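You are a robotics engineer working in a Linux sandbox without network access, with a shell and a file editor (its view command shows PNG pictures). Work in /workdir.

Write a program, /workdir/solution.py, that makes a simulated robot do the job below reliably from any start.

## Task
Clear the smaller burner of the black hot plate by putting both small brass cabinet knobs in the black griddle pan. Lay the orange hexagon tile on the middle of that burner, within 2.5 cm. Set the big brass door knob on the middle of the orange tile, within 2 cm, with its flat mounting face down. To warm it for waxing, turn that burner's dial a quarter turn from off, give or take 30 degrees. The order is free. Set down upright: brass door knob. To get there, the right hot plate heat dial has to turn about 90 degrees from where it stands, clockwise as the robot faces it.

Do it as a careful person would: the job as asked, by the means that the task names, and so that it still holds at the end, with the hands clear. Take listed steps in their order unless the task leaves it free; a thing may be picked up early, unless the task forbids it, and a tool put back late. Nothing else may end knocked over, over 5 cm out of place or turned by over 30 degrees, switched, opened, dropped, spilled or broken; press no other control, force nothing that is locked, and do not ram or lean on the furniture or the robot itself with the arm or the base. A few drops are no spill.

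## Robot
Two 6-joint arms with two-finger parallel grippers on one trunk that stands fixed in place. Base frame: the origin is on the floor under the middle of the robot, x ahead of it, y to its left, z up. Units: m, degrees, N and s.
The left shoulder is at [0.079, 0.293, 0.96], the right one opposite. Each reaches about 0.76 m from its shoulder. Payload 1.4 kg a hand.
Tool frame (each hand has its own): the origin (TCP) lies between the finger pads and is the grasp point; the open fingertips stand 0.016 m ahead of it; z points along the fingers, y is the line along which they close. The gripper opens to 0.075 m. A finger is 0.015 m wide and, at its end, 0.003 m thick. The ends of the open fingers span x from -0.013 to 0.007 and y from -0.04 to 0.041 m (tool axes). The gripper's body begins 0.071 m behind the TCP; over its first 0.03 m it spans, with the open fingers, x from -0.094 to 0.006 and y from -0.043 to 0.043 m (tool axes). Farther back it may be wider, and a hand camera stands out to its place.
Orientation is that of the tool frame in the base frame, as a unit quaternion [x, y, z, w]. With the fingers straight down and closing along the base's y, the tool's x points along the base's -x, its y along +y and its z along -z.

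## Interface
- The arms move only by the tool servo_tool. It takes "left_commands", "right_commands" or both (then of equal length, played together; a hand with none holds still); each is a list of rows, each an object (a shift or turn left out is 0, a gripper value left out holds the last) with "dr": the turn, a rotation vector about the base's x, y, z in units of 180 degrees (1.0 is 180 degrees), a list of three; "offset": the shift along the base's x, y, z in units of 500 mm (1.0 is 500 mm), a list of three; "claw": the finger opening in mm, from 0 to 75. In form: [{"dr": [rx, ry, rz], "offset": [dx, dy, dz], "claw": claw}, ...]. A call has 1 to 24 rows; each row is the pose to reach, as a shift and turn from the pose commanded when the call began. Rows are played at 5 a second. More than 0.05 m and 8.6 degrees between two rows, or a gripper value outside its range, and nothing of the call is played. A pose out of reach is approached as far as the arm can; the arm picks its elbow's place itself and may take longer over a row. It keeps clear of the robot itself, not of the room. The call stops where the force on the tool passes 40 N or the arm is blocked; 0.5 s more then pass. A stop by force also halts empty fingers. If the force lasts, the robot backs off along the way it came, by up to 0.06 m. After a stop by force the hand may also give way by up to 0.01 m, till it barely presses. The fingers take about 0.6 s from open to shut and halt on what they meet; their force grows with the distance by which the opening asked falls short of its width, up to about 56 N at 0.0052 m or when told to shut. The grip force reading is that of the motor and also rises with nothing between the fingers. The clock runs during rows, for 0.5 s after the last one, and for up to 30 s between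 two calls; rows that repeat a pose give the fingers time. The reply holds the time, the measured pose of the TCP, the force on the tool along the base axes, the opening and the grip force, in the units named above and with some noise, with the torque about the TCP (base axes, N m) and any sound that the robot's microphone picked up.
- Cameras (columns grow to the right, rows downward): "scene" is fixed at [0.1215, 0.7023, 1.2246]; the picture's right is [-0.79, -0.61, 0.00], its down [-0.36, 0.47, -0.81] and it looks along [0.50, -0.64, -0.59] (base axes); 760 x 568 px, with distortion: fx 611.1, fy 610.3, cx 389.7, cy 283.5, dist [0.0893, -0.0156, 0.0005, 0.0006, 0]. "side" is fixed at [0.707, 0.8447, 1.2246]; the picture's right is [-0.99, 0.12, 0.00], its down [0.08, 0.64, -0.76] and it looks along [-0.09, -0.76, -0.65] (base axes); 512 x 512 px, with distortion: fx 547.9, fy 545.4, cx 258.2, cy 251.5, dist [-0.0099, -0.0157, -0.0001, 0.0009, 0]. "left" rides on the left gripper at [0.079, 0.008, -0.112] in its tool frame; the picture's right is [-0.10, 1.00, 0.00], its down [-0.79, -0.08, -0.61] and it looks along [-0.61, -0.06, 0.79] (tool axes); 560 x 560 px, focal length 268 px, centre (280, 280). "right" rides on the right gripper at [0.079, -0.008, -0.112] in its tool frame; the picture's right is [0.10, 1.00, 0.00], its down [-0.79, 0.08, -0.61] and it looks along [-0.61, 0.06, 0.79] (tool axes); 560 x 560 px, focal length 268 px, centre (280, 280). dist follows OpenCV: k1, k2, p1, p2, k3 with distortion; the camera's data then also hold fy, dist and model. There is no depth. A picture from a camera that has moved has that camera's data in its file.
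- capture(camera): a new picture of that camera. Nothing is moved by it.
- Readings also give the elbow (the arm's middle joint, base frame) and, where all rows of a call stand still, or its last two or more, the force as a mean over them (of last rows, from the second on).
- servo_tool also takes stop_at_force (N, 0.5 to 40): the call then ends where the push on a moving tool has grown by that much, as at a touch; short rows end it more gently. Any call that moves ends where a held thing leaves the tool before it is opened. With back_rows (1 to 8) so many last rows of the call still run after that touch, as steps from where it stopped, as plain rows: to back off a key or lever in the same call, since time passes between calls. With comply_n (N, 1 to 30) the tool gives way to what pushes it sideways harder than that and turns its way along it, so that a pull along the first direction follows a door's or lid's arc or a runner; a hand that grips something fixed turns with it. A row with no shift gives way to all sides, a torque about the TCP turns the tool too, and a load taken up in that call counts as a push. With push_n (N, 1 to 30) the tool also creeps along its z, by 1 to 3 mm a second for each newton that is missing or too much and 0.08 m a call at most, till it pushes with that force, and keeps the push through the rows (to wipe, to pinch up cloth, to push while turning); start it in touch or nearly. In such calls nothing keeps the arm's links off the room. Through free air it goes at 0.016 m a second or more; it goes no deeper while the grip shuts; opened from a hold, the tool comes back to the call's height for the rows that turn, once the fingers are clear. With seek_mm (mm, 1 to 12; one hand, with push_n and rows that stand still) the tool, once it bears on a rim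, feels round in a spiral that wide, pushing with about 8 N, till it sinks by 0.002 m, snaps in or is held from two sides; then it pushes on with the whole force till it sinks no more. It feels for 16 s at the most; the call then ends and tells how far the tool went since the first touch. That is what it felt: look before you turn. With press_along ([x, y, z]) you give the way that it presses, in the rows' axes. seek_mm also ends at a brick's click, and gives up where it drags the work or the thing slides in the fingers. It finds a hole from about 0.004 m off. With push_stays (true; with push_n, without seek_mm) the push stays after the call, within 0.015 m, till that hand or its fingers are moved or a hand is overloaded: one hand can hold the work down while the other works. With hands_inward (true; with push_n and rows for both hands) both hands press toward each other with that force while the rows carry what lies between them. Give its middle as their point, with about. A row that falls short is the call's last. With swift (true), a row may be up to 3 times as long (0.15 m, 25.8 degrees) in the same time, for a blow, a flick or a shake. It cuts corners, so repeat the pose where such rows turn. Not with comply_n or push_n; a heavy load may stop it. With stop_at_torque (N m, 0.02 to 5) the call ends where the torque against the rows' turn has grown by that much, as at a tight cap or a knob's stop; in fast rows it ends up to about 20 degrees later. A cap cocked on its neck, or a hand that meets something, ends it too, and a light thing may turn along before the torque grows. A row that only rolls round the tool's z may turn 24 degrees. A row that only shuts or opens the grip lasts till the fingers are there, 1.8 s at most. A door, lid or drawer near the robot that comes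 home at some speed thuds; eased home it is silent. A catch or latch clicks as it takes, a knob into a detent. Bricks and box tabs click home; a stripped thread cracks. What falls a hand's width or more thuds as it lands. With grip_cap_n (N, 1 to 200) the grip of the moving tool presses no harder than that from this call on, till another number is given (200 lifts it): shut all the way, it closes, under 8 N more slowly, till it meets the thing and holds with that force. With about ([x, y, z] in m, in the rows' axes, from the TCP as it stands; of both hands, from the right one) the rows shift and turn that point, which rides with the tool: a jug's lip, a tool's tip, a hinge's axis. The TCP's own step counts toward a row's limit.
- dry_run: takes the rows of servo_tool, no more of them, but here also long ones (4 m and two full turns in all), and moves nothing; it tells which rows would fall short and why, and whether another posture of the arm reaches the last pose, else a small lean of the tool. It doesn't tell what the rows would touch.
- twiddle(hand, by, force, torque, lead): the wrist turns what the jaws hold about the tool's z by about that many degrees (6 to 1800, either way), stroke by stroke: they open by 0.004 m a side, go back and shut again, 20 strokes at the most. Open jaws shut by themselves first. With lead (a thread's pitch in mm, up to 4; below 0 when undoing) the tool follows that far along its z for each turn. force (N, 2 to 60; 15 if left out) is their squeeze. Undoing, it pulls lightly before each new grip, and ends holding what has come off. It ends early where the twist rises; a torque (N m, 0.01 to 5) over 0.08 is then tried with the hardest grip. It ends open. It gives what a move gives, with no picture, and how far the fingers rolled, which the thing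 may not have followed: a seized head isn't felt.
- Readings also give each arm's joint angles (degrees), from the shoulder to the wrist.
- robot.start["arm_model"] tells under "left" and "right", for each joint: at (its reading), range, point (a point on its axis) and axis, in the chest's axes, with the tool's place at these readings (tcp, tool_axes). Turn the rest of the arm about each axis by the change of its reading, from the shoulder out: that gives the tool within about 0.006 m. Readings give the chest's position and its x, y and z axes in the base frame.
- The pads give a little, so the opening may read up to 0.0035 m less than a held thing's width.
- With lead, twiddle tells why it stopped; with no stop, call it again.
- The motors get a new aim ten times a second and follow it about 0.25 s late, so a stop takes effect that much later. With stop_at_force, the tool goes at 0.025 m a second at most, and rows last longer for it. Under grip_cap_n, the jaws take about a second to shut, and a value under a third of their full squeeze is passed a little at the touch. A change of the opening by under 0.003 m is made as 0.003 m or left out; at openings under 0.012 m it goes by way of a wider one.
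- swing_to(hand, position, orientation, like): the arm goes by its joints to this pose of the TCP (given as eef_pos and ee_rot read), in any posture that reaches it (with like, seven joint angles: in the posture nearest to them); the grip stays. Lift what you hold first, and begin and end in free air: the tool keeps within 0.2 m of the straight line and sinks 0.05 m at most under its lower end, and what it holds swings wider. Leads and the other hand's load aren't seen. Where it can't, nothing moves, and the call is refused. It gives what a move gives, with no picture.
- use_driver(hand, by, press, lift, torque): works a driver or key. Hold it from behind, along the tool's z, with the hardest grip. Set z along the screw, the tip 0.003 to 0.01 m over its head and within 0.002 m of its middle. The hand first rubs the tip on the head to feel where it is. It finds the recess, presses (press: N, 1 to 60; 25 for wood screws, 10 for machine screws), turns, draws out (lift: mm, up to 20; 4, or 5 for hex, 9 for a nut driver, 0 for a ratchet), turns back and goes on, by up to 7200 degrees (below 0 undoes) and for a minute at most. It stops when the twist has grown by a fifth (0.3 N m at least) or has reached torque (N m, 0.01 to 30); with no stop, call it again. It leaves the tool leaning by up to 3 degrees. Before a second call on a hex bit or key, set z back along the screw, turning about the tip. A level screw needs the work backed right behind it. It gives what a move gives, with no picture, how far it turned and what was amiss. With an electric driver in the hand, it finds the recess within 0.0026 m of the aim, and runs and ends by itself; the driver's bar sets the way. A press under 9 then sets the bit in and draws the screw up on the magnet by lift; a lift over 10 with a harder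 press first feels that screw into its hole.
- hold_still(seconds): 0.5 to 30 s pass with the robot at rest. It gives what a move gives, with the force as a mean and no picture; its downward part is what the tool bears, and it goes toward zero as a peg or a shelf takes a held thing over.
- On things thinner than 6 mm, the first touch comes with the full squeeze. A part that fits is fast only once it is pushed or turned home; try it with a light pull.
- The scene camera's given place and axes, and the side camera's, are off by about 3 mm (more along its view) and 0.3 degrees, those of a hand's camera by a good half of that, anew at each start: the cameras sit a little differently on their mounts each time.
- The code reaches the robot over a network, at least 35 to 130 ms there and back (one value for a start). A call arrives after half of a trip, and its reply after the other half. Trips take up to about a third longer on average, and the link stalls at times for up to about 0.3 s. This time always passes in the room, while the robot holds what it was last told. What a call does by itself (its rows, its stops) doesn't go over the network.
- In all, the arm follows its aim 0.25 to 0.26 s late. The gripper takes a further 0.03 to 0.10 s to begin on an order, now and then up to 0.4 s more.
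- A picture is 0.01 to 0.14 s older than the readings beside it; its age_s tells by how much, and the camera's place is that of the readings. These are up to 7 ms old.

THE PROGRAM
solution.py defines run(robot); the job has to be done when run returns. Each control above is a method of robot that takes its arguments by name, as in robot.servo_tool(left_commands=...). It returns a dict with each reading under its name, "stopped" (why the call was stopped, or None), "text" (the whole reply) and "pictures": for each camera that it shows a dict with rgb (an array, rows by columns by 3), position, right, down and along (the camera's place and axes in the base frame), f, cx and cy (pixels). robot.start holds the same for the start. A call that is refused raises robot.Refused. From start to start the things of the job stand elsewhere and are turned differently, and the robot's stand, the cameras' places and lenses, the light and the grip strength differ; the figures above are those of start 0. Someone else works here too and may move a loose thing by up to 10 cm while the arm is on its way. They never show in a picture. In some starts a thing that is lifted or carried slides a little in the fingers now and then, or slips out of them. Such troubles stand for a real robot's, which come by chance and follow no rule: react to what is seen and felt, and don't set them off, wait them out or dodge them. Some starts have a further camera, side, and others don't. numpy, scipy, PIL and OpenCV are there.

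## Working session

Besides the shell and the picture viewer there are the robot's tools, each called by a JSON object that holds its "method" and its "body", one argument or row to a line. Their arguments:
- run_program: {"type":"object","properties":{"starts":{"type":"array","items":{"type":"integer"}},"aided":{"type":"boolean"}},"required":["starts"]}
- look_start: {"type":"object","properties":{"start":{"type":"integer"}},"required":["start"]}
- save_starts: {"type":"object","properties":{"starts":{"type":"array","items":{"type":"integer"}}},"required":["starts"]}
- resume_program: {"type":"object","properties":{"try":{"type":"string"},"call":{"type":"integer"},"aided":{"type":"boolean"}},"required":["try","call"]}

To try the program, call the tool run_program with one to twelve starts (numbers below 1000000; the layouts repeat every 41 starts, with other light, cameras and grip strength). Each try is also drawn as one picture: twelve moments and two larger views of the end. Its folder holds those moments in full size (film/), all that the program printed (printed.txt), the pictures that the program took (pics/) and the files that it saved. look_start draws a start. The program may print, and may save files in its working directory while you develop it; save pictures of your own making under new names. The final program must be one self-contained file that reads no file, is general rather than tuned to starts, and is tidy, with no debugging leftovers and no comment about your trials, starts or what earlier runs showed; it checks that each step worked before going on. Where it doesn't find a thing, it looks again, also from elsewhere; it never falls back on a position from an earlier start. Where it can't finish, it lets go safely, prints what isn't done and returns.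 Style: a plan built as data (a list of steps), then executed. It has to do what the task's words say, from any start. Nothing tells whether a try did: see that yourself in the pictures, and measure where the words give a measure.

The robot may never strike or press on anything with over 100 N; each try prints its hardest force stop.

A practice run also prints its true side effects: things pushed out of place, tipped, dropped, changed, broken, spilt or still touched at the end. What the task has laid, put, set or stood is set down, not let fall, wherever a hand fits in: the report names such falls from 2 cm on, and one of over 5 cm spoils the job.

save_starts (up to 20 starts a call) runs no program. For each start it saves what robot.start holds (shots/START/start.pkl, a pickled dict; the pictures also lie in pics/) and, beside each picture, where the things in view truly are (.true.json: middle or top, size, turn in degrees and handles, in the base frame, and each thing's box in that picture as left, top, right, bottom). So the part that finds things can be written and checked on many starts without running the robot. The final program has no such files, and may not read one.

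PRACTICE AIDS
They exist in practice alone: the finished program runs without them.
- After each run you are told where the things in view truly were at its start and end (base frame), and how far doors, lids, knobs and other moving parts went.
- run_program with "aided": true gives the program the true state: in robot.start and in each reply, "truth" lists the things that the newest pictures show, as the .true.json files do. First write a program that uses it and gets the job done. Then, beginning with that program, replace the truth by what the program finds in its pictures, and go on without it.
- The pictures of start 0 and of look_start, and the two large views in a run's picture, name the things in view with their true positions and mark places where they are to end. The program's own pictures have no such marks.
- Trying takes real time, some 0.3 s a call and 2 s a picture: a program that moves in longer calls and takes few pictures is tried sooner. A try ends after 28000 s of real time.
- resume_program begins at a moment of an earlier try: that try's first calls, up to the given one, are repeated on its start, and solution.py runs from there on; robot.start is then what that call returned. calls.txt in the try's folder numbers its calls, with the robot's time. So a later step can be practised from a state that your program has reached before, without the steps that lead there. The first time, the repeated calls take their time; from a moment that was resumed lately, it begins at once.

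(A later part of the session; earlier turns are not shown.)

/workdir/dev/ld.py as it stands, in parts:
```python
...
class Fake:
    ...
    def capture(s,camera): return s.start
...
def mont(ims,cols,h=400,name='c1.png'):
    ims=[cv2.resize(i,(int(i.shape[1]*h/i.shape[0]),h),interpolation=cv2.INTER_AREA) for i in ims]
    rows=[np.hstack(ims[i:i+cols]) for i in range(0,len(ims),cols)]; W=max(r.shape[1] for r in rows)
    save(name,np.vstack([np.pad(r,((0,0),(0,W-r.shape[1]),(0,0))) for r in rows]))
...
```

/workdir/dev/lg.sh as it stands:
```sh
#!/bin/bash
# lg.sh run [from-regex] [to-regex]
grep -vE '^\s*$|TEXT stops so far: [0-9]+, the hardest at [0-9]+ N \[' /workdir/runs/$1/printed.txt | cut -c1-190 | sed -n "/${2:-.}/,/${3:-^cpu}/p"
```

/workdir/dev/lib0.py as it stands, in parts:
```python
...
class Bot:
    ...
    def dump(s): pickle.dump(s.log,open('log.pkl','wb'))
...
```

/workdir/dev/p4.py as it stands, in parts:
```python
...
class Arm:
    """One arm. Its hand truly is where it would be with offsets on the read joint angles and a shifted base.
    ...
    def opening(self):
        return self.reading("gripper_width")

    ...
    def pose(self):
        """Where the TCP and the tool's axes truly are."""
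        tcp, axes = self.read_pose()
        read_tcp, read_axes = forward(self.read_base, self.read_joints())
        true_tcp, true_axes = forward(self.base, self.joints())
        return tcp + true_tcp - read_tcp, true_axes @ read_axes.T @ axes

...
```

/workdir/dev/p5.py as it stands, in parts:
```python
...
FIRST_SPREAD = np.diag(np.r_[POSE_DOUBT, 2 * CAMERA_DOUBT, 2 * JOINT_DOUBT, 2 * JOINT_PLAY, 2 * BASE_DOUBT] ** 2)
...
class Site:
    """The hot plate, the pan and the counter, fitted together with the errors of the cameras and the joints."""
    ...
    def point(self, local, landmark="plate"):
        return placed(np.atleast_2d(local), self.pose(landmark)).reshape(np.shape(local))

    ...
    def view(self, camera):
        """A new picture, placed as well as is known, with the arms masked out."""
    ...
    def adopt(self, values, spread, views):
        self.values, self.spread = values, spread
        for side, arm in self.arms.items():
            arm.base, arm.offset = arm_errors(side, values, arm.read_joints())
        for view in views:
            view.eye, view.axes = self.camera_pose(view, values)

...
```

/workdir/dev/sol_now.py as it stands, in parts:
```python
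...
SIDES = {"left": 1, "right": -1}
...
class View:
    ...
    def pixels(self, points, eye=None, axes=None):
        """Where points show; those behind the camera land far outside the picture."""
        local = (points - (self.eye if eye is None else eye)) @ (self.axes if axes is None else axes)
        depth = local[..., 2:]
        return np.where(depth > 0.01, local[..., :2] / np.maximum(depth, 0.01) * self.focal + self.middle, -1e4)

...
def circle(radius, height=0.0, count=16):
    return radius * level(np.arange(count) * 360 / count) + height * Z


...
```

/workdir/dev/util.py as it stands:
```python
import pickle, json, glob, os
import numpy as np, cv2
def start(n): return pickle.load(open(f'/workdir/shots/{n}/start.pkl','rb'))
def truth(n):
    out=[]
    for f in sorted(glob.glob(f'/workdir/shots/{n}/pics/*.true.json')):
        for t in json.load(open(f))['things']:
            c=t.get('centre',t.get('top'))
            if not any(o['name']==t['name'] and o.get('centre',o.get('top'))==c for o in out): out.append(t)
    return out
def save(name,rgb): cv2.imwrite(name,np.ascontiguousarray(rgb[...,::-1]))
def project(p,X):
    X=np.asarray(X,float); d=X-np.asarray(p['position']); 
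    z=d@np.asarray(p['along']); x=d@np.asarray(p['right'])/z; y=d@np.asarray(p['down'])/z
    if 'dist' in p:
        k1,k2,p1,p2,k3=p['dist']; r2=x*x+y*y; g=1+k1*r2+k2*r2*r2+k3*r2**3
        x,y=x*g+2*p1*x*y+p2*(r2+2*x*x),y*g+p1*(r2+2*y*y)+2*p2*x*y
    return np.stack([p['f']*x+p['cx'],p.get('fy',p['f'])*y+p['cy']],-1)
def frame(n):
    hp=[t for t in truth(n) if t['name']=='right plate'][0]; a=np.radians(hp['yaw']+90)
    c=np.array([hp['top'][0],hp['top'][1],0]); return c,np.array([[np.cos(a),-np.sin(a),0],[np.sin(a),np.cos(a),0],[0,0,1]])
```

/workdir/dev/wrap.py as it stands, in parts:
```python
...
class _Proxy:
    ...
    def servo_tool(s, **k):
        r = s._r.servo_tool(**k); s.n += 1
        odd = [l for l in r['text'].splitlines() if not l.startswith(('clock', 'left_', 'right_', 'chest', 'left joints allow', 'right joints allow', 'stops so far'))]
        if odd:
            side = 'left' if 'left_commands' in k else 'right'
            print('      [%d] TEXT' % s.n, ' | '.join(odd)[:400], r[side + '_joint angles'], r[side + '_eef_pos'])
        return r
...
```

View /tmp/m.jpg

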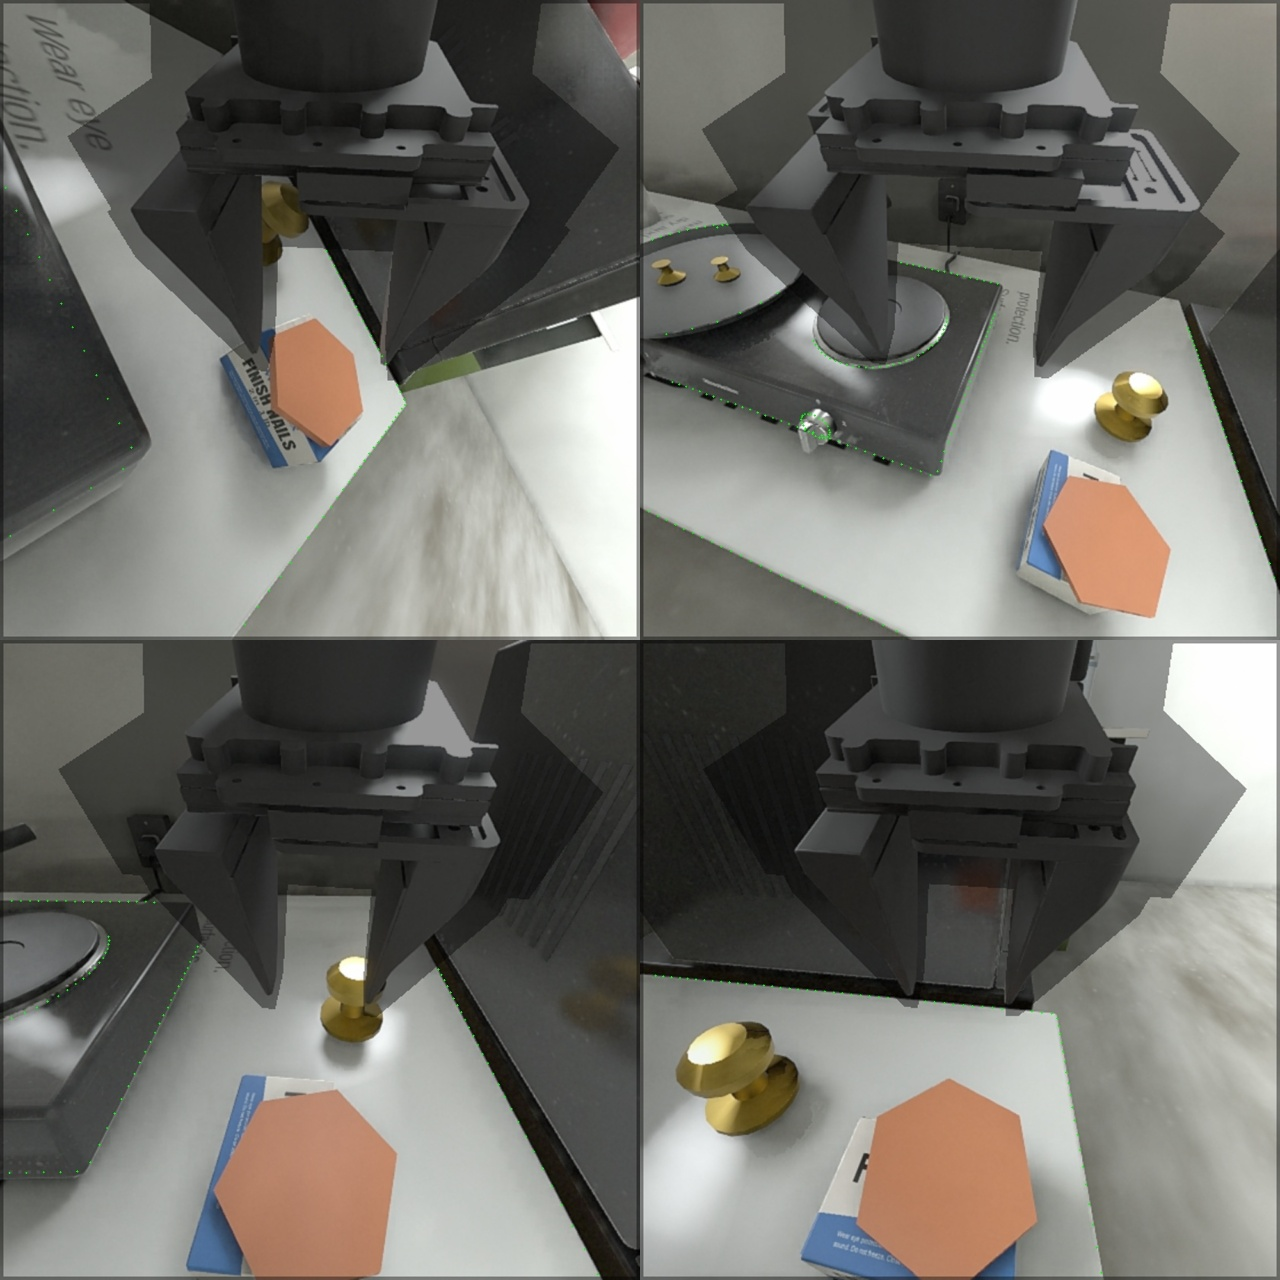

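```bash
cd /workdir/runs/042_start17; ./../../dev/lg.sh 042_start17 | head -32 | cut -c1-200; python -c "
import cv2,numpy as np
a=[cv2.resize(cv2.imread(f'v{n}.jpg'),(640,640)) for n in ('041','043','068','113')]
cv2.imwrite('/tmp/m.jpg',np.vstack([np.hstack(a[:2]),np.hstack(a[2:])]))"; ls film; cat /workdir/dev/p5.py
```

```text
      [0] TRUE cabinet knob [0.59, 0.03, 0.527] -180.0 0
      [0] TRUE cabinet knob [0.65, 0.05, 0.527] -180.0 0
      [0] TRUE griddle pan [0.686, 0.217, 0.537] -30.0 0
      [0] TRUE hexagon floor tile [0.5, -0.22, 0.493] 180.0 0
      [0] TRUE brass door knob [0.618, -0.259, 0.472] -149.0 0
      [0] TRUE finish nail box [0.5, -0.22, 0.465] 180.0 0
      [0] TRUE hot plate [0.635, 0.14, 0.477] -90.0 0
   [4] survey True [640.9  15.1 440.4] -0.2 pan [-19.8 240. ] corner [-239.2 -416.1] [ 0.1 -0.  -0.1 -4.3  0.1 -4.4] [ 0.  -0.  -0.  -2.1  0.4  1.2]
   [5] travel left c0.1 h10 p90 i12 err [-1.1  1.5  1.3]
   [6] travel right c0.0 h21 p70 i312 err [-2.9 -1.3 -0.1]
   [8] travel right c0.1 h-10 p90 i12 err [ 2.7 -1.2  0. ]
   [9] travel left c0.0 h-21 p70 i312 err [-1.5 -1.9 -0.1]
   [10] survey True [641.   15.8 441.2] -0.2 pan [-19.7 240.1] corner [-239.3 -415.4] [ 0.  -0.  -0.1 -4.1  0.2 -4.5] [ 0.   0.   0.  -2.4  0.9  1.2]
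   [10] observe ['right', 'left', 'scene', 'side'] tile e[ 0.1 -0.1  0.5] door e[ 1.3 -0.4  0. ] firs e[1.1 0.1 0.5] seco e[-0.1  0.2  0.5]
   [13] observe ['left', 'scene', 'side'] tile e[ 0.1 -1.1  0.5] door e[ 1.3 -0.4  0. ] firs e[0.  0.7 0.5] seco e[-0.2 -0.2  0.5]
Next: one cabinet knob in the pan
   [14] travel left c0.1 h-27 p48 i0 err [-0.9 -0.4 -2.1]
   [15] aim second cabinet knob e[-0.1 -0.1  0.4] shift [0.7 0.8 0.2] off [-0.1  0.   0.3 -3.8  0.4 -4.6]
   [17] update 0.28 False [-0.2  0.1  0.3 -3.9  0.4 -4.5]
   [17] aim second cabinet knob e[-0.1 -0.2  0.4] shift [0.6 0.8 0.4] off [-0.2  0.1  0.3 -3.9  0.4 -4.5]
   [19] settle [-0.3  1.4 -0.3] sag [-0.   0.   0.1  0.  -0.   0. ]
   [20] grip [36.   6.5] 0.0351 err [-1.4 -0.2 -0.9] F [-0.7, -0.7, -0.5]
   [22] settle [-0.1  0.9 -0. ] sag [-0.   0.  -0.1  0.1 -0.   0.1]
   [23] grip [32.   6.5] 0.0319 err [-0.7  0.4 -0.9] F [-0.9, -0.5, 1.3]
   [24] grip [28.   6.5] 0.029 err [-0.6  0.5 -0.9] F [-0.3, 0.3, -0.1]
   [25] grip [24.   6.5] 0.0277 err [-0.9  0.1 -0.9] F [-0.7, 0.1, 0.2]
   [26] grip [ 0. 18.] 0.0273 err [-0.6  0.6 -0.9] F [-1.0, -0.2, -0.5]
   [27] took second cabinet knob [-0.2  0.   9.2] w 0.0273 err [-2.1  0.9 -2.5]
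   [28] travel left c0.0 h-8 p48 i0 err [ 0.7  0.2 -0.2]
      [29] TRUE cabinet knob [0.626, 0.22, 0.557] -162.0 0
   [29] held [-0.2  0.   9.2] -> [1.1 0.  8.6] turn [ 0.  8. -0.] before e[-4.  -0.1  0.8] after e[-5.3  0.   0.4] w 0.0273
   [32] settle [ 0.5 -0.4 -0.6] sag [-0.1  0.2 -0.2 -0.3 -0.   0.1]
00_0s.png
01_19s.png
02_45s.png
03_72s.png
04_92s.png
05_110s.png
06_126s.png
07_151s.png
08_178s.png
09_228s.png
10_258s.png
11_287s.png


# ---------------------------------------------------------------- the work place

# Heights are above the counter. The hot plate's own frame starts under the middle of its smaller burner,
# with x away from the dials and y toward the bigger burner.
COUNTER_HEIGHT = 0.44
PLATE_TOP, RING_TOP, BURNER_TOP, PAN_FLOOR, PAN_TOP = 0.0616, 0.0655, 0.075, 0.0795, 0.091
BURNER_RADIUS, RING_RADIUS, PAN_RADIUS, PAN_FLOOR_RADIUS = 0.0725, 0.0805, 0.125, 0.103
BIG_BURNER = np.array([0.0, 0.25, 0.0])
PLATE_LID = rectangle(-0.1248, 0.1238, -0.124, 0.374, PLATE_TOP)
PLATE_FOOT = rectangle(-0.1348, 0.1217, -0.1226, 0.373, 0.0097)
DIAL_FOOT, DIAL_AXIS, DIAL_WIDTH = np.array([-0.138, 0.0, 0.0375]), np.array([0.977, 0.0, -0.21]), 0.034
DIAL_RIM = DIAL_FOOT + circle(0.016, count=24) @ turn(1, -78).T
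LANDMARKS = {
    "plate": np.r_[outline(PLATE_LID, FAR, DARK), outline(PLATE_FOOT, NEAR, DARK, closed=False),
                   outline(PLATE_FOOT[[3, 0]], NEAR, BRIGHT, closed=False),
                   outline(circle(RING_RADIUS, RING_TOP, 72), NEAR, BRIGHT)],
    "dials": np.r_[outline(DIAL_RIM, inside=BRIGHT), outline(DIAL_RIM + BIG_BURNER, inside=BRIGHT)],
    "pan": np.r_[outline(circle(PAN_RADIUS, PAN_TOP, 72), FAR), outline(circle(PAN_RADIUS, PAN_TOP, 36), NEAR, BRIGHT, 1)],
    "counter": outline([0.9 * Y, 0 * Y], inside=BRIGHT, closed=False),
    "counter's end": outline([0 * X, 0.45 * X], inside=BRIGHT, closed=False),
}
# Where the poses of the landmarks and the errors of the cameras and joints stand among the fitted values.
SLOTS = {"plate": [0, 1, 2, 3], "dials": [0, 1, 2, 3], "pan": [4, 5, 2, 3], "counter": [6, 7, 2, 8], "counter's end": [6, 7, 2, 8],
         "scene": np.arange(9, 15), "side": np.arange(15, 21), "left": np.arange(21, 27), "right": np.arange(27, 33),
         "left play": np.arange(33, 39), "right play": np.arange(39, 45),
         "left base": np.arange(45, 48), "right base": np.arange(48, 51)}
POSE_DOUBT = [0.015, 0.015, 0.003, 3.0, 0.01, 0.01, 0.01, 0.01, 1.0]
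CAMERA_DOUBT = [0.004] * 3 + [0.3] * 3
JOINT_DOUBT = [0.4, 0.3, 0.3, 2.8, 1.8, 2.8]
JOINT_PLAY = [0.2, 0.2, 0.25, 0.35, 0.3, 0.3]
BASE_DOUBT = [0.003] * 3
FIRST_SPREAD = np.diag(np.r_[POSE_DOUBT, 2 * CAMERA_DOUBT, 2 * JOINT_DOUBT, 2 * JOINT_PLAY, 2 * BASE_DOUBT] ** 2)
HOME, HOME_ERROR = np.array([0.0, 33.0, 80.0, 53.0, 0.0, 0.0]), np.array([0.005, 0.002, 0.002])
FLEX = np.array([0.0, 0.0, 0.5, 0.8, 0.0, 0.0])


def arm_errors(side, values, joints):
    """The shifted base of an arm, and the offsets on these read joint angles, that give its hand's true pose.

    Each joint has a lasting offset, some play, and flexes under the weight of the next link.
    The base is shifted so that the lasting offsets leave the TCP nearly in its place in the home posture.
    """
    lasting, play, shift = (values[..., SLOTS[side + part]] for part in ("", " play", " base"))
    base = arm_base(side) + HOME_ERROR * [1, SIDES[side], 1] + shift + forward(0, HOME)[0] - forward(0, HOME + lasting)[0]
    slopes = np.cumsum(joints) - joints[0] + WRIST_KINK * (np.arange(6) > 2)
    return base, lasting + play + FLEX * np.sin(np.radians(slopes))


def hand_hulls(opening):
    """Convex sets of points (tool axes) round the fingers and the gripper's body."""
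    finger = np.array([[0.008, -0.001, 0.018], [-0.014, -0.001, 0.018], [0.008, 0.005, 0.018], [0.008, -0.001, -0.066],
                       [0.008, 0.03, -0.066], [0.008, 0.03, -0.05], [-0.085, -0.001, -0.055], [-0.085, 0.02, -0.055]])
    finger += opening / 2 * Y
    return [finger, finger * [1, -1, 1], grid([0.008, -0.09], [-0.058, 0.058], [-0.057, -0.085]),
            grid([0.0, -0.088], [-0.044, 0.044], [-0.08, -0.17])]


class Site:
    """The hot plate, the pan and the counter, fitted together with the errors of the cameras and the joints."""

    def __init__(self, robot, arms):
        self.robot, self.arms = robot, arms
        self.values = np.zeros(len(FIRST_SPREAD))
        self.spread = FIRST_SPREAD.copy()
        self.last_looked = {side: arm.read_joints() for side, arm in arms.items()}
        self.fixed = [name for name in robot.start["pictures"] if name not in arms]

    def pose(self, landmark):
        return self.values[SLOTS[landmark]]

    def point(self, local, landmark="plate"):
        return placed(np.atleast_2d(local), self.pose(landmark)).reshape(np.shape(local))

    def local(self, points):
        """Points in the hot plate's own frame."""
        pose = self.pose("plate")
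        return (points - pose[:3]) @ turn(2, pose[3])

    def solids(self):
        """What stands in the arms' way, by name. An oven with things on it adjoins the counter's right end."""
        _, _, floor, heading = self.pose("plate")
        along, pan = self.pose("counter")[3], self.pose("pan")[:3]
        return {
            "counter": Solid(self.point([0.26, 0.7, 0], "counter"), (0.26, 0.7), floor, along),
            "oven": Solid(self.point([0.26, -0.3, 0], "counter"), (0.26, 0.3), floor + 0.3, along),
            "things on the oven": Solid(self.point([0.29, -0.3, 0], "counter"), (0.23, 0.295), floor + 0.47, along),
            "plate": Solid(self.point(PLATE_LID.mean(0)), tuple(np.ptp(PLATE_LID, axis=0)[:2] / 2), floor + PLATE_TOP, heading),
            "ring": Solid(self.point(0 * Z), (RING_RADIUS,), floor + RING_TOP),
            "burner": Solid(self.point(0 * Z), (BURNER_RADIUS,), floor + BURNER_TOP),
            "pan": Solid(pan, (PAN_FLOOR_RADIUS,), floor + PAN_FLOOR),
            "pan rim": Solid(pan, (PAN_RADIUS,), floor + PAN_TOP, hollow=PAN_FLOOR_RADIUS),
        }

    def view(self, camera):
        """A new picture, placed as well as is known, with the arms masked out."""
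        view = View(self.robot.capture(camera=camera)["pictures"][camera])
        view.camera, view.mount = camera, (view.eye, view.axes)
        if camera in self.arms:
            view.joints = self.arms[camera].read_joints()
            tcp, axes = forward(arm_base(camera), view.joints)
            view.mount = (view.eye - tcp) @ axes, axes.T @ view.axes
        view.eye, view.axes = self.camera_pose(view, self.values)
        for side, arm in self.arms.items():
            tcp, axes = arm.pose()
            for hull in hand_hulls(arm.opening()):
                view.cover(tcp + hull @ axes.T)
            if side != camera:
                bones = skeleton(arm.read_base, arm.posture(tcp, axes)[0])[:4]
                for ends in zip(bones, bones[1:]):
                    view.cover((np.array(ends)[:, None] + 0.06 * np.r_[np.eye(3), -np.eye(3)]).reshape(-1, 3))
        view.plain *= view.free
        return view

    def camera_pose(self, view, values):
        eye, axes = view.mount
        if view.camera not in self.arms:
            errors = values[..., SLOTS[view.camera]]
            return eye + errors[..., :3], spin(errors[..., 3:]) @ axes
        base, offset = arm_errors(view.camera, values, view.joints)
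        tcp, tool = forward(base, view.joints + offset)
        return tcp + tool @ eye, tool @ axes

    def tracer(self, views, landmarks=LANDMARKS, thin=1):
        """A function that traces the landmarks in one of these views for trials of all the values."""
        screens = [self.solids()[name] for name in ("plate", "pan", "pan rim")]
        marks = {(view, name): LANDMARKS[name][in_sight(self.point(LANDMARKS[name][:, :3], name), view.eye, screens)][::thin]
                 for view in views for name in landmarks}

        def draw(view, trials):
            eye, axes = self.camera_pose(view, trials)
            return np.concatenate([trace(marks[view, name], trials[:, SLOTS[name]], view, eye[:, None], axes)
                                   for name in landmarks], axis=1)
        return draw

    def adopt(self, values, spread, views):
        self.values, self.spread = values, spread
        for side, arm in self.arms.items():
            arm.base, arm.offset = arm_errors(side, values, arm.read_joints())
        for view in views:
            view.eye, view.axes = self.camera_pose(view, values)

    def align(self, view, landmarks, trials=5000):
        """Search as widely as the doubt goes for the values that explain a picture, then fit them.

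        Returns the share of the marks in sight that found their edge.
        """
        views = [view]
        draw, sketch = self.tracer(views, landmarks), self.tracer(views, landmarks, thin=3)
        random, root = np.random.default_rng(0), np.linalg.cholesky(self.spread)
        steps = np.zeros((1, len(self.values)))
        for blur, width, kept in ((8, 1.2, 400), (4, 0.35, 150), (2.5, 0.18, 60), (1.5, 0.1, 30)):
            steps = steps[random.integers(len(steps), size=trials)] + width * random.normal(size=(trials, len(self.values)))
            steps = steps[np.argsort(-edge_scores(views, sketch, self.values + steps @ root.T, blur))[:kept * trials // 5000]]
        fits = [fit_edges(views, draw, self.values, self.spread, self.values + root @ step) for step in (0 * steps[0], *steps[::3])]
        values, spread, found, sought = max(fits, key=lambda fit: fit[2] - np.square(np.linalg.solve(root, fit[0] - self.values)).sum() / 2)
        self.adopt(values, spread, views)
        return found / (sought + 10)

    def refit(self, views, landmarks):
        """Fit all values afresh to these views."""
        prior = np.where(np.arange(len(self.values)) < len(POSE_DOUBT), self.values, 0)
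        self.adopt(*fit_edges(views, self.tracer(views, landmarks), prior, FIRST_SPREAD, self.values, (4, 3, 2))[:2], views)

    def search(self, views, landmark, places):
        """Put a landmark at that one of these places in the hot plate's frame where its outline shows best."""
        poses = np.c_[self.point(places), np.full(len(places), self.pose("plate")[3])]
        scores = edge_scores(views, lambda view, trials: trace(LANDMARKS[landmark], trials, view), poses, 1.5)
        self.values[SLOTS[landmark]] = poses[scores.argmax()]

    def find_plate(self, views):
        body = np.r_[outline(PLATE_LID, FAR, DARK, 0.04), outline(PLATE_FOOT, NEAR, DARK, 0.04)]
        rings = np.r_[outline(circle(BURNER_RADIUS, BURNER_TOP, 12), spacing=1),
                      outline(circle(PAN_RADIUS, PAN_TOP) + BIG_BURNER, spacing=1)]
        poses = grid(np.arange(0.3, 0.85, 0.015), np.arange(-0.65, 0.5, 0.015), [COUNTER_HEIGHT], np.arange(-60, 61, 4))
        scores = edge_scores(views, lambda view, trials: trace(body, trials, view), poses, 5)
        best = np.argsort(-scores)[:3000]
        scores = scores[best] + edge_scores(views, lambda view, trials: trace(rings, trials, view), poses[best], 4)
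        self.values[SLOTS["plate"]] = poses[best[scores.argmax()]]
        self.values[SLOTS["pan"][:2]] = self.point(BIG_BURNER)[:2]

    def survey(self, fixed, hands):
        """Find the landmarks and the arms' errors from scratch. Returns whether the hands' pictures bear them out."""
        self.adopt(np.zeros(len(FIRST_SPREAD)), FIRST_SPREAD.copy(), fixed + hands)
        self.find_plate(fixed)
        for view in fixed:
            self.align(view, ["plate"])
        self.search(fixed, "pan", BIG_BURNER + grid(*[np.arange(-0.06, 0.061, 0.003)] * 2, [0]))
        self.search(fixed, "counter", grid(np.arange(-0.45, -0.14, 0.002), [-0.3], [0]))
        self.refit(fixed, ["plate", "pan", "counter"])
        shares = [self.align(view, ["plate", "pan", "counter"]) for view in hands]
        self.search(fixed + hands, "counter's end", grid([self.local(self.pose("counter")[:3])[0]], np.arange(-0.8, -0.2, 0.002), [0]))
        self.refit(fixed + hands, LANDMARKS)
        return min(shares) > 0.38

    def update(self, view, afresh=False):
        """Let a new picture of a hand's camera correct that arm's joint offsets; afresh, little is taken as known."""
        lasting, play = SLOTS[view.camera], SLOTS[f"{view.camera} play"]
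        kept = np.ones(len(self.values))
        kept[play] = 0.8 * np.exp(-np.abs(view.joints - self.last_looked[view.camera]).max() / 30)
        self.values = kept * self.values
        self.spread = self.spread * np.outer(kept, kept) + FIRST_SPREAD * (1 - kept ** 2)
        self.spread[lasting, lasting] += afresh * np.square(JOINT_DOUBT) / 2
        self.last_looked[view.camera] = view.joints
        return self.align(view, LANDMARKS, 5000 if afresh else 2000)
```

View /tmp/m.jpg

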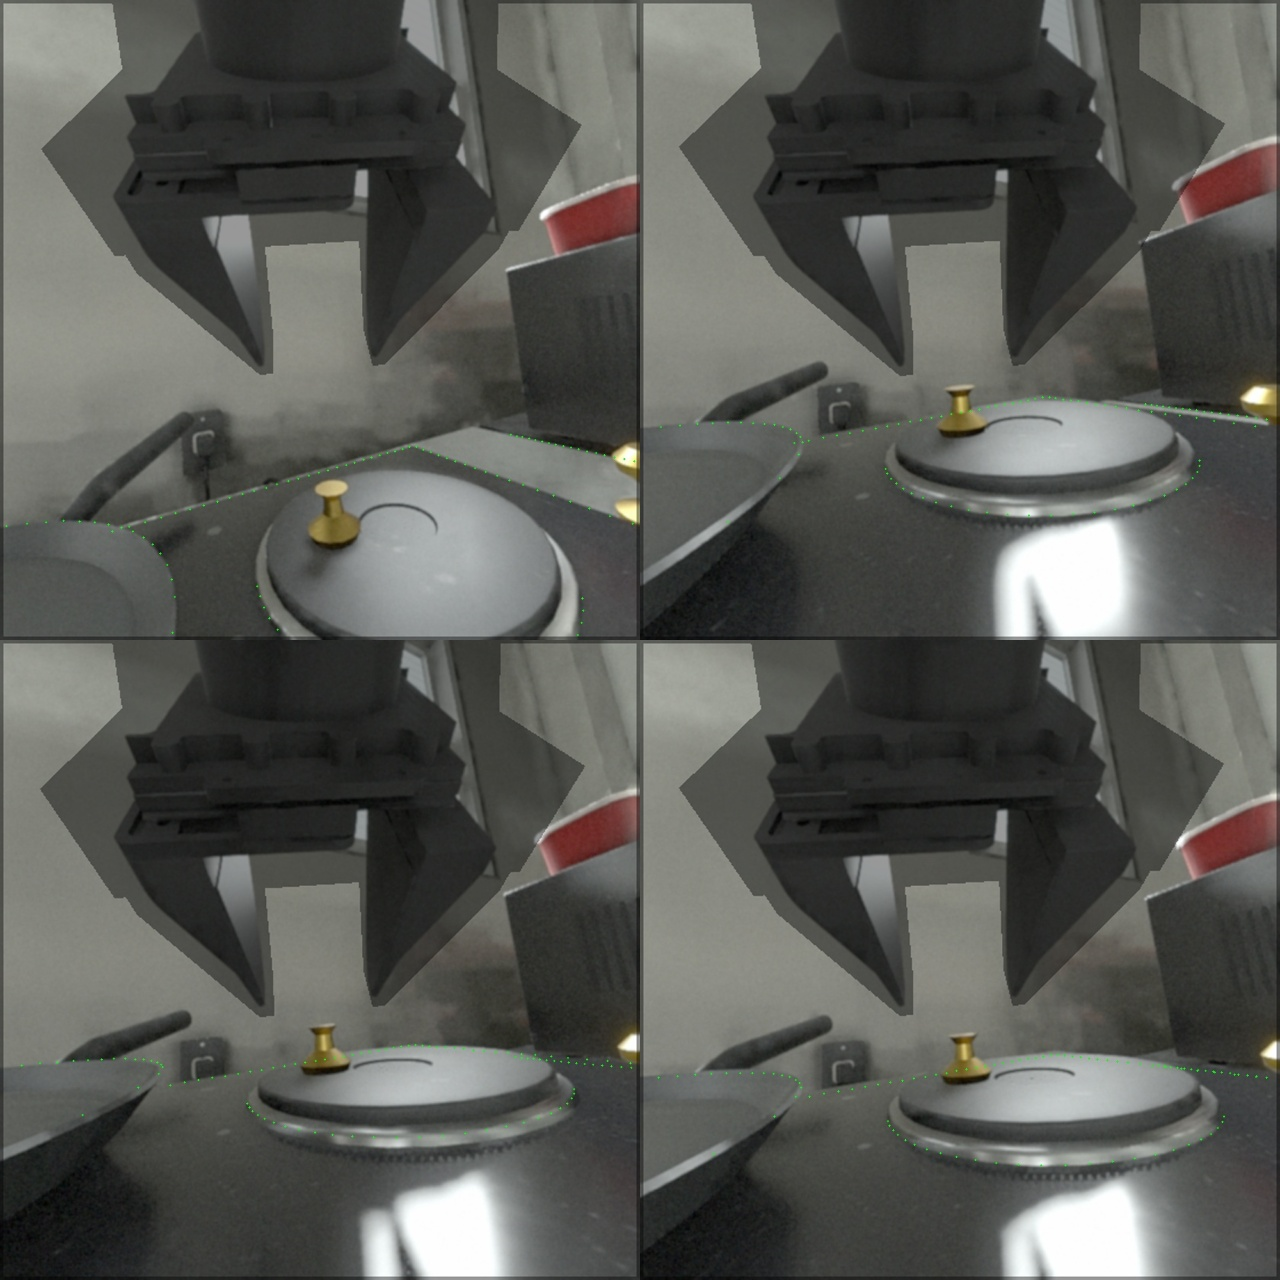

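```bash
cd /workdir; cat > solution.py <<'E'
def run(robot):
    def shots():
        for c in ('left','side','scene'):
            r = robot.capture(camera=c)
        print(r['left_eef_pos'], r['left_ee_rot'], r['left_joint angles'], r['left_gripper_width'], [t['centre'] for t in r['truth'] if t['name']=='cabinet knob'])
    shots()
    for w in (28,24,20,16):
        r = robot.servo_tool(left_commands=[{'claw': w}]*4, grip_cap_n=6.5)
        shots()
E
cat dev/ld.py; sed -n 1,180p dev/p2.py
```

```text
import glob,os
exec(''.join(open(f'/workdir/dev/p{k}.py').read() for k in range(1,10) if os.path.exists(f'/workdir/dev/p{k}.py')))
from util import start,truth,frame,save
import time,sys
np.set_printoptions(precision=1,suppress=True,linewidth=220)
class Fake:
    def __init__(s,n,side=True):
        s.start=start(n)
        if not side: s.start['pictures'].pop('side',0)
    def capture(s,camera): return s.start
def show(site,v,k=1.0,extra=None):
    im=cv2.resize((255*(v.rgb/255.)**.6*(.6+.4*v.free[...,None])).astype(np.uint8),None,fx=k,fy=k,interpolation=cv2.INTER_CUBIC)
    P=site.tracer([v])(v,site.values[None])[0,:,:2]
    for u in P[v.sample(v.free,P)>0]: cv2.circle(im,tuple(((u+.5)*k).astype(int)),1,(0,255,0),-1)
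    if extra is not None:
        for u in v.pixels(extra): cv2.circle(im,tuple(((u+.5)*k).astype(int)),1,(255,0,255),-1)
    return im[::-1,::-1] if v.camera in SIDES else im
def mont(ims,cols,h=400,name='c1.png'):
    ims=[cv2.resize(i,(int(i.shape[1]*h/i.shape[0]),h),interpolation=cv2.INTER_AREA) for i in ims]
    rows=[np.hstack(ims[i:i+cols]) for i in range(0,len(ims),cols)]; W=max(r.shape[1] for r in rows)
    save(name,np.vstack([np.pad(r,((0,0),(0,W-r.shape[1]),(0,0))) for r in rows]))
_view=Site.view
def _v(s,camera,reply=None):
    if reply is None: return _view(s,camera)
    r=s.robot
    class C: capture=staticmethod(lambda camera:reply)
    s.robot=C; v=_view(s,camera); s.robot=r; return v
Site.view=_v


# ---------------------------------------------------------------- pictures

NEAR, FAR, ALL_ROUND = 1, -1, 0
DARK, BRIGHT, EITHER = 1, -1, 0
SHAPE_DOUBT, MARK_DOUBT = 0.0012, 0.003


class View:
    """A picture without lens distortion, its camera's place (eye) and axes (right, down, along as columns)."""

    def __init__(self, picture):
        self.focal = np.array([picture["f"], picture.get("fy", picture["f"])])
        self.middle = np.array([picture["cx"], picture["cy"]]) - 0.5
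        lens = np.array([[self.focal[0], 0, self.middle[0]], [0, self.focal[1], self.middle[1]], [0, 0, 1]])
        dist = np.array(picture.get("dist", np.zeros(5)), float)
        rgb = np.ascontiguousarray(picture["rgb"][..., :3], np.uint8)
        self.size = np.array(rgb.shape[1::-1])
        inside = cv2.undistort(np.full(rgb.shape[:2], 255, np.uint8), lens, dist) // 250
        self.free = cv2.erode(inside, np.ones((7, 7), np.uint8), borderValue=0)
        self.eye = np.array(picture["position"], float)
        self.axes = Rotation.from_matrix(np.transpose([picture["right"], picture["down"], picture["along"]])).as_matrix()
        rgb = cv2.GaussianBlur(cv2.undistort(rgb, lens, dist).astype(np.float32), (0, 0), 0.6)
        self.tone = np.sqrt(rgb.mean(-1) + 4)
        self.colours, self.blue = self.colour_maps(rgb); self.rgb = rgb
        self.plain = (1 - sum(self.colours.values())) * (rgb.max(-1) < 240)

    @staticmethod
    def colour_maps(rgb):
        """How surely each pixel is brass or orange, and how surely blue, once the light's colour cast is taken out."""
        high = rgb.max(-1)
        grey = (high < 245) & (high - rgb.min(-1) < 0.33 * high)
        white = rgb[grey & (high >= np.percentile(high[grey], 75))].mean(0)
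        red, green, blue = np.moveaxis(rgb / white, -1, 0)
        warm = np.clip(((red - blue) / (red + 0.08) - 0.16) / 0.24, 0, 1)
        yellow = np.clip(((green - blue) / np.maximum(red - blue, 0.01) - 0.42) / 0.14, 0, 1)
        colours = {"brass": warm * yellow * (green < 1.05 * red), "orange": warm * (1 - yellow) * (green > 0.3 * red)}
        return colours, np.clip(((blue - red) / (blue + 0.08) - 0.08) / 0.3, 0, 1)

    def pixels(self, points, eye=None, axes=None):
        """Where points show; those behind the camera land far outside the picture."""
        local = (points - (self.eye if eye is None else eye)) @ (self.axes if axes is None else axes)
        depth = local[..., 2:]
        return np.where(depth > 0.01, local[..., :2] / np.maximum(depth, 0.01) * self.focal + self.middle, -1e4)

    def rays(self, pixels):
        flat = (pixels - self.middle) / self.focal
        return np.concatenate([flat, np.ones_like(flat[..., :1])], -1) @ self.axes.T

    def at_height(self, pixel, height):
        ray = self.rays(pixel)
        return self.eye + ray * (height - self.eye[2]) / min(ray[2], -1e-3)

    def sample(self, image, pixels):
        """The image at these pixels; beyond the picture its border, which is never free."""
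        column, row = np.moveaxis(np.clip(np.rint(pixels), 0, self.size - 1).astype(int), -1, 0)
        return image[row, column]

    def cover(self, points):
        """Leave out what the convex hull of these points hides."""
        pixels = self.pixels(points)
        pixels = pixels[np.abs(pixels).max(-1) < 9e3]
        if len(pixels) > 2:
            cv2.fillConvexPoly(self.free, cv2.convexHull(pixels.astype(np.int32)), 0)

    def edge_field(self, blur):
        """For each pixel the way toward the brighter side, and the edge's way without that sign (angle doubled)."""
        grey = cv2.GaussianBlur(self.tone, (0, 0), 1.0)
        slope = (cv2.Sobel(grey, -1, 1, 0) + 1j * cv2.Sobel(grey, -1, 0, 1)) / 8
        way = slope / (np.abs(slope) + 1e-6)
        crest = cv2.Canny(np.int16(slope.real * 1000), np.int16(slope.imag * 1000), 60, 120, L2gradient=True) > 0
        strength = np.minimum(np.abs(slope), 0.5) * crest * self.free
        parts = np.stack([way * strength, way ** 2 * strength], -1).astype(np.complex64)
        return cv2.GaussianBlur(parts.view(np.float32), (0, 0), blur).view(np.complex64)

    def nearest_edges(self, marks, reach):
        """How far the best edge lies outside each traced mark, in pixels, and how much it counts."""
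        steps = np.arange(-reach - 1, reach + 1.01, 0.5)
        pixels, outward, contrast = marks[:, None, :2], marks[:, None, 2:4], marks[:, 4:5]
        profile = 0
        for shift in (-2, 0, 2):
            places = (pixels + steps[:, None] * outward + shift * outward[..., ::-1] * [-1, 1]).astype(np.float32)
            profile = profile + cv2.remap(self.tone, places, None, cv2.INTER_LINEAR, borderMode=cv2.BORDER_REPLICATE) / 3
        rise = profile[:, 2:] - profile[:, :-2]
        rise = np.where(contrast == EITHER, np.abs(rise), rise * contrast)
        before, here, after = rise[:, :-2], rise[:, 1:-1], rise[:, 2:]
        merit = here * (here >= before) * (here >= after) * np.exp(-0.5 * (steps[2:-2] / reach) ** 2)
        best = np.arange(len(marks)), merit.argmax(1)
        fine = 0.25 * (before[best] - after[best]) / np.minimum(before[best] - 2 * here[best] + after[best], -1e-6)
        found = merit[best] > 0
        return steps[2:-2][best[1]] + fine * found, np.clip((here[best] - 0.12) / 0.4, 0, 1) * found


def grid(*axes):
    return np.stack(np.meshgrid(*axes, indexing="ij"), -1).reshape(-1, len(axes))


def circle(radius, height=0.0, count=16):
    return radius * level(np.arange(count) * 360 / count) + height * Z


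def rectangle(front, back, right, left, height=0.0):
    return np.array([(front, right, height), (back, right, height), (back, left, height), (front, left, height)])


def placed(points, poses):
    """Points of a thing's own frame, for poses given as x, y, z and heading."""
    poses = np.asarray(poses, float)
    return points @ np.swapaxes(turn(2, poses[..., 3]), -1, -2) + poses[..., None, :3]


def outline(corners, shows=ALL_ROUND, inside=EITHER, spacing=0.01, closed=True):
    """Marks along a level polygon that runs anticlockwise.

    Each holds a point, one just ahead of it, on which side of the thing it shows and how the inside looks.
    """
    corners = np.asarray(corners, float)
    marks = []
    for start, end in list(zip(corners, np.roll(corners, -1, 0)))[:None if closed else -1]:
        length = np.linalg.norm(end - start)
        count = max(int(length / spacing), 1)
        for part in (np.arange(count) + 0.5) / count:
            point = start + part * (end - start)
            marks.append([*point, *(point + 0.0005 * (end - start) / length), shows, inside])
    return np.array(marks)


def trace(marks, poses, view, eye=None, axes=None):
    """For each pose and mark: its pixel (far outside if hidden), the way outward, the inside's look, pixels a metre."""
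    points, ahead = placed(marks[:, :3], poses), placed(marks[:, 3:6], poses)
    way, sight = ahead - points, (view.eye if eye is None else eye) - points
    shown = (way[..., 1] * sight[..., 0] - way[..., 0] * sight[..., 1]) * marks[:, 6] >= 0
    pixels = view.pixels(points, eye, axes)
    outward = (view.pixels(ahead, eye, axes) - pixels)[..., ::-1] * [-1, 1]
    outward /= np.linalg.norm(outward, axis=-1, keepdims=True) + 1e-9
    return np.dstack([np.where(shown[..., None], pixels, -1e4), outward, np.broadcast_to(marks[:, 7], shown.shape),
                      view.focal[0] / np.linalg.norm(sight, axis=-1)])


def edge_scores(views, draw, trials, blur):
    """For each trial, how well the marks that draw(view, trials) traces lie on edges."""
    scores = np.zeros(len(trials))
    for view in views:
        ways = view.edge_field(blur)
        for batch in np.array_split(np.arange(len(trials)), len(trials) // 1000 + 1):
            marks = draw(view, trials[batch])
            back = marks[..., 2] - 1j * marks[..., 3]
            seen = view.sample(ways, marks[..., :2])
            match = np.where(marks[..., 4] == EITHER, seen[..., 1] * back ** 2, seen[..., 0] * back * marks[..., 4])
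            scores[batch] += match.real.sum(-1)
    return scores


def fit_edges(views, draw, prior, spread, guess, reaches=(6, 4, 2.5, 2)):
    """Fit values, with a prior and its covariance, so that the traced marks lie on edges.

    Returns the values, their covariance, how many marks found an edge and how many were in sight.
    """
    values = np.array(guess, float)
    firmness = np.linalg.inv(spread)
    nudges = np.sqrt(np.diag(spread)) / 100
    for reach in reaches:
        found = [np.zeros((0, len(values) + 3))]
        for view in views:
            marks = draw(view, values + np.r_[[0 * nudges], np.diag(nudges)])
            marks = marks[:, view.sample(view.free, marks[..., :2]).all(0)]
            if marks.size:
                slopes = ((marks[1:, :, :2] - marks[0, :, :2]) * marks[0, :, 2:4]).sum(-1).T / nudges
                found.append(np.column_stack([*view.nearest_edges(marks[0], reach + 1), marks[0, :, 5], slopes]))
        found = np.concatenate(found)
        misses, weights, scales, slopes = *found[:, :3].T, found[:, 3:]
        change = np.zeros(len(values))
        for width in np.maximum(reach / np.array([1, 2, 3, 3]), 1):
            trust = weights / (1 + ((misses - slopes @ change) / np.maximum(width, SHAPE_DOUBT * scales)) ** 2) ** 2
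            pull = slopes.T * trust / (1 + (MARK_DOUBT * scales) ** 2)
            covariance = np.linalg.inv(pull @ slopes + firmness)
            change = covariance @ (pull @ misses + firmness @ (prior - values))
        values = values + change
    return values, covariance, trust.sum(), len(trust)
```

{"method": "resume_program", "body": {
  "try": "042_start17",
  "call": 53,
  "aided": true
}}

```text
start 17: the program crashed; ended at 110 s after 3 calls; force stops 0; side effects: none; picture: runs/043_start17/film.png
truly, at the start (base frame, m): cabinet knob middle [0.59, 0.03, 0.527], turned -180.0 degrees; griddle pan middle [0.686, 0.217, 0.537], turned -30.0 degrees; cabinet knob middle [0.65, 0.05, 0.527], turned -180.0 degrees; hexagon floor tile middle [0.5, -0.22, 0.493], turned 180.0 degrees; right plate top [0.64, 0.015, 0.515], turned -90.0 degrees; brass door knob middle [0.618, -0.259, 0.472], turned -149.0 degrees; right hot plate heat dial middle [0.499, 0.015, 0.479], turned to 210.0 degrees (shut 210.0, open 0.0); soda cup middle [0.53, -0.475, 0.815], turned 180.0 degrees; finish nail box middle [0.5, -0.22, 0.465], turned 180.0 degrees; left hot plate heat dial middle [0.499, 0.265, 0.479], turned to 210.0 degrees (shut 210.0, open 0.0); hot plate middle [0.635, 0.14, 0.477], turned -90.0 degrees; takeout box middle [0.7, -0.51, 0.77], turned -90.0 degrees
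truly, at the end (base frame, m): cabinet knob middle [0.627, 0.22, 0.532], turned -162.0 degrees; griddle pan middle [0.686, 0.217, 0.537], turned -30.0 degrees; cabinet knob middle [0.65, 0.05, 0.527], turned -180.0 degrees; hexagon floor tile middle [0.5, -0.22, 0.493], turned 180.0 degrees; right plate top [0.64, 0.015, 0.515], turned -90.0 degrees; brass door knob middle [0.618, -0.259, 0.472], turned -149.0 degrees; right hot plate heat dial middle [0.499, 0.015, 0.479], turned to 210.0 degrees (shut 210.0, open 0.0); hot plate middle [0.635, 0.14, 0.477], turned -90.0 degrees; left hot plate heat dial middle [0.499, 0.265, 0.479], turned to 210.0 degrees (shut 210.0, open 0.0); finish nail box middle [0.5, -0.22, 0.465], turned 180.0 degrees; soda cup middle [0.53, -0.475, 0.815], turned 180.0 degrees; hot plate cord middle [0.964, 0.04, 0.367]
truly, parts that move: right hot plate heat dial turns from 210 (shut) to 0 (open) degrees: 210 at the start, 210 to 210 on the way, 210 at the end; left hot plate heat dial turns from 210 (shut) to 0 (open) degrees: 210 at the start, 210 to 210 on the way, 210 at the end
Traceback (most recent call last):
  File "solution.py", line 6, in run
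    shots()
    ~~~~~^^
  File "solution.py", line 5, in shots
    print(r['left_eef_pos'], r['left_ee_rot'], r['left_joint angles'], r['left_gripper_width'], [t['centre'] for t in r['truth'] if t['name']=='cabinet knob'])
          ~^^^^^^^^^^^^^^^^
KeyError: 'left_eef_pos'
```

```bash
cd /workdir; cat > solution.py <<'E'
import pickle
def run(robot):
    out=[]
    def shots(r):
        p={}
        for c in ('left','side','scene'):
            q = robot.capture(camera=c); p[c]=q['pictures'][c]
        out.append(({k:v for k,v in r.items() if k not in('pictures','arm_model')},p))
        print(r['left_eef_pos'], r['left_ee_rot'], r['left_joint angles'], r['left_gripper_width'], [t['centre'] for t in q['truth'] if t['name']=='cabinet knob'])
    shots(robot.start)
    for w in (28,24,20,16):
        shots(robot.servo_tool(left_commands=[{'claw': w}]*4, grip_cap_n=6.5))
    pickle.dump(out,open('o.pkl','wb'))
E
```

```text
(no output)
```

{"method": "resume_program", "body": {
  "try": "042_start17",
  "call": 53,
  "aided": true
}}

```text
start 17: the program ran to its end; ended at 117 s after 19 calls; force stops 0; side effects: none; picture: runs/044_start17/film.png
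truly, at the start (base frame, m): cabinet knob middle [0.59, 0.03, 0.527], turned -180.0 degrees; griddle pan middle [0.686, 0.217, 0.537], turned -30.0 degrees; cabinet knob middle [0.65, 0.05, 0.527], turned -180.0 degrees; hexagon floor tile middle [0.5, -0.22, 0.493], turned 180.0 degrees; right plate top [0.64, 0.015, 0.515], turned -90.0 degrees; brass door knob middle [0.618, -0.259, 0.472], turned -149.0 degrees; right hot plate heat dial middle [0.499, 0.015, 0.479], turned to 210.0 degrees (shut 210.0, open 0.0); soda cup middle [0.53, -0.475, 0.815], turned 180.0 degrees; finish nail box middle [0.5, -0.22, 0.465], turned 180.0 degrees; left hot plate heat dial middle [0.499, 0.265, 0.479], turned to 210.0 degrees (shut 210.0, open 0.0); hot plate middle [0.635, 0.14, 0.477], turned -90.0 degrees; takeout box middle [0.7, -0.51, 0.77], turned -90.0 degrees
truly, at the end (base frame, m): cabinet knob middle [0.627, 0.22, 0.532], turned -162.0 degrees; griddle pan middle [0.686, 0.217, 0.537], turned -30.0 degrees; cabinet knob middle [0.655, 0.049, 0.527], turned -170.0 degrees; hexagon floor tile middle [0.5, -0.22, 0.493], turned 180.0 degrees; right plate top [0.64, 0.015, 0.515], turned -90.0 degrees; brass door knob middle [0.618, -0.259, 0.472], turned -149.0 degrees; right hot plate heat dial middle [0.499, 0.015, 0.479], turned to 210.0 degrees (shut 210.0, open 0.0); hot plate middle [0.635, 0.14, 0.477], turned -90.0 degrees; left hot plate heat dial middle [0.499, 0.265, 0.479], turned to 210.0 degrees (shut 210.0, open 0.0); finish nail box middle [0.5, -0.22, 0.465], turned 180.0 degrees; soda cup middle [0.53, -0.475, 0.815], turned 180.0 degrees; hot plate cord middle [0.964, 0.04, 0.367]
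truly, parts that move: right hot plate heat dial turns from 210 (shut) to 0 (open) degrees: 210 at the start, 210 to 210 on the way, 210 at the end; left hot plate heat dial turns from 210 (shut) to 0 (open) degrees: 210 at the start, 210 to 210 on the way, 210 at the end
[0.6445, 0.0588, 0.5279] [0.209, 0.862, -0.07, 0.456] [22.8, 112.2, 0.0, 30.6, -17.8, 90.3, -4.6] 0.0334 [[0.627, 0.22, 0.532], [0.65, 0.05, 0.527]]
[0.6438, 0.059, 0.5274] [0.209, 0.863, -0.07, 0.455] [22.8, 112.2, 0.0, 30.5, -17.5, 90.3, -4.6] 0.0273 [[0.627, 0.22, 0.532], [0.65, 0.05, 0.527]]
[0.6437, 0.059, 0.5273] [0.21, 0.863, -0.071, 0.455] [22.8, 112.2, 0.0, 30.5, -17.5, 90.3, -4.6] 0.0233 [[0.627, 0.22, 0.532], [0.651, 0.05, 0.527]]
[0.6429, 0.0595, 0.5268] [0.209, 0.862, -0.07, 0.456] [22.8, 111.8, 0.0, 31.7, -18.3, 90.3, -4.6] 0.0193 [[0.627, 0.22, 0.532], [0.653, 0.049, 0.527]]
[0.6434, 0.0592, 0.5267] [0.21, 0.863, -0.07, 0.454] [22.8, 112.2, 0.0, 30.6, -17.4, 90.3, -4.6] 0.0153 [[0.627, 0.22, 0.532], [0.655, 0.049, 0.527]]
```

```bash
cd /workdir/dev; cat > t44.py <<'E'
exec(open('ld.py').read())
import pickle
O=pickle.load(open('../runs/044_start17/o.pkl','rb')); U=pickle.load(open('../runs/042_start17/upd.pkl','rb'))
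u=[u for u in U if u['n']==43][0]
class R:
    start=dict(O[0][0],pictures=O[0][1])
ims=[]
for k in (0,2,4):
    arms={s:Arm(R,s) for s in SIDES}
    for a in arms.values(): a.reply=O[k][0]
    site=Site(R,arms); site.adopt(u['values'].copy(),FIRST_SPREAD*0.05,[])
    arm=arms['left']; tcp,ax=arm.pose(); print('base',(arm.base-arm.read_base)*1e3,'tcp',tcp*1e3,'knob',(site.point([.01,.035,.0875])-tcp)@ax*1e3)
    tips=np.array([(x,s*arm.opening()/2,.016) for x in (-.013,-.003,.007) for s in (1,-1)])
    pts=np.r_[tcp+tips@ax.T, site.point(np.array([.01,.035,0])+np.r_[circle(.0145,.075,12),circle(.0145,.1,12)])]
    for c in ('left','side','scene'):
        v=site.view(c,dict(pictures=O[k][1]))
        m=v.pixels(tcp[None])[0]; h=60 if c=='left' else 30; K=400/(2*h)
        x0,y0=(m-h).astype(int)
        im=cv2.resize((255*(v.rgb[y0:y0+2*h,x0:x0+2*h]/255.)**.5).astype(np.uint8),(400,400),interpolation=cv2.INTER_CUBIC)
        for i,p in enumerate(v.pixels(pts)): cv2.circle(im,tuple(((p-[x0,y0]+.5)*K).astype(int)),2,(255,0,0) if i<6 else (0,255,0),-1)
        ims.append(im[::-1,::-1] if c=='left' else im)
mont(ims,3,400)
E
python t44.py; cat util.py | head -30
```

```text
base [-13.7   5.9   3.8] tcp [637.7  56.6 541.4] knob [ 3.2 -0.2 18.8]
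base [-13.7   5.9   3.8] tcp [636.9  56.8 540.8] knob [ 2.2 -0.  19.1]
base [-13.7   5.9   3.8] tcp [636.6  57.  540.1] knob [ 1.5 -0.1 19.1]
import pickle, json, glob, os
import numpy as np, cv2
def start(n): return pickle.load(open(f'/workdir/shots/{n}/start.pkl','rb'))
def truth(n):
    out=[]
    for f in sorted(glob.glob(f'/workdir/shots/{n}/pics/*.true.json')):
        for t in json.load(open(f))['things']:
            c=t.get('centre',t.get('top'))
            if not any(o['name']==t['name'] and o.get('centre',o.get('top'))==c for o in out): out.append(t)
    return out
def save(name,rgb): cv2.imwrite(name,np.ascontiguousarray(rgb[...,::-1]))
def project(p,X):
    X=np.asarray(X,float); d=X-np.asarray(p['position']); 
    z=d@np.asarray(p['along']); x=d@np.asarray(p['right'])/z; y=d@np.asarray(p['down'])/z
    if 'dist' in p:
        k1,k2,p1,p2,k3=p['dist']; r2=x*x+y*y; g=1+k1*r2+k2*r2*r2+k3*r2**3
        x,y=x*g+2*p1*x*y+p2*(r2+2*x*x),y*g+p1*(r2+2*y*y)+2*p2*x*y
    return np.stack([p['f']*x+p['cx'],p.get('fy',p['f'])*y+p['cy']],-1)
def frame(n):
    hp=[t for t in truth(n) if t['name']=='right plate'][0]; a=np.radians(hp['yaw']+90)
    c=np.array([hp['top'][0],hp['top'][1],0]); return c,np.array([[np.cos(a),-np.sin(a),0],[np.sin(a),np.cos(a),0],[0,0,1]])
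```

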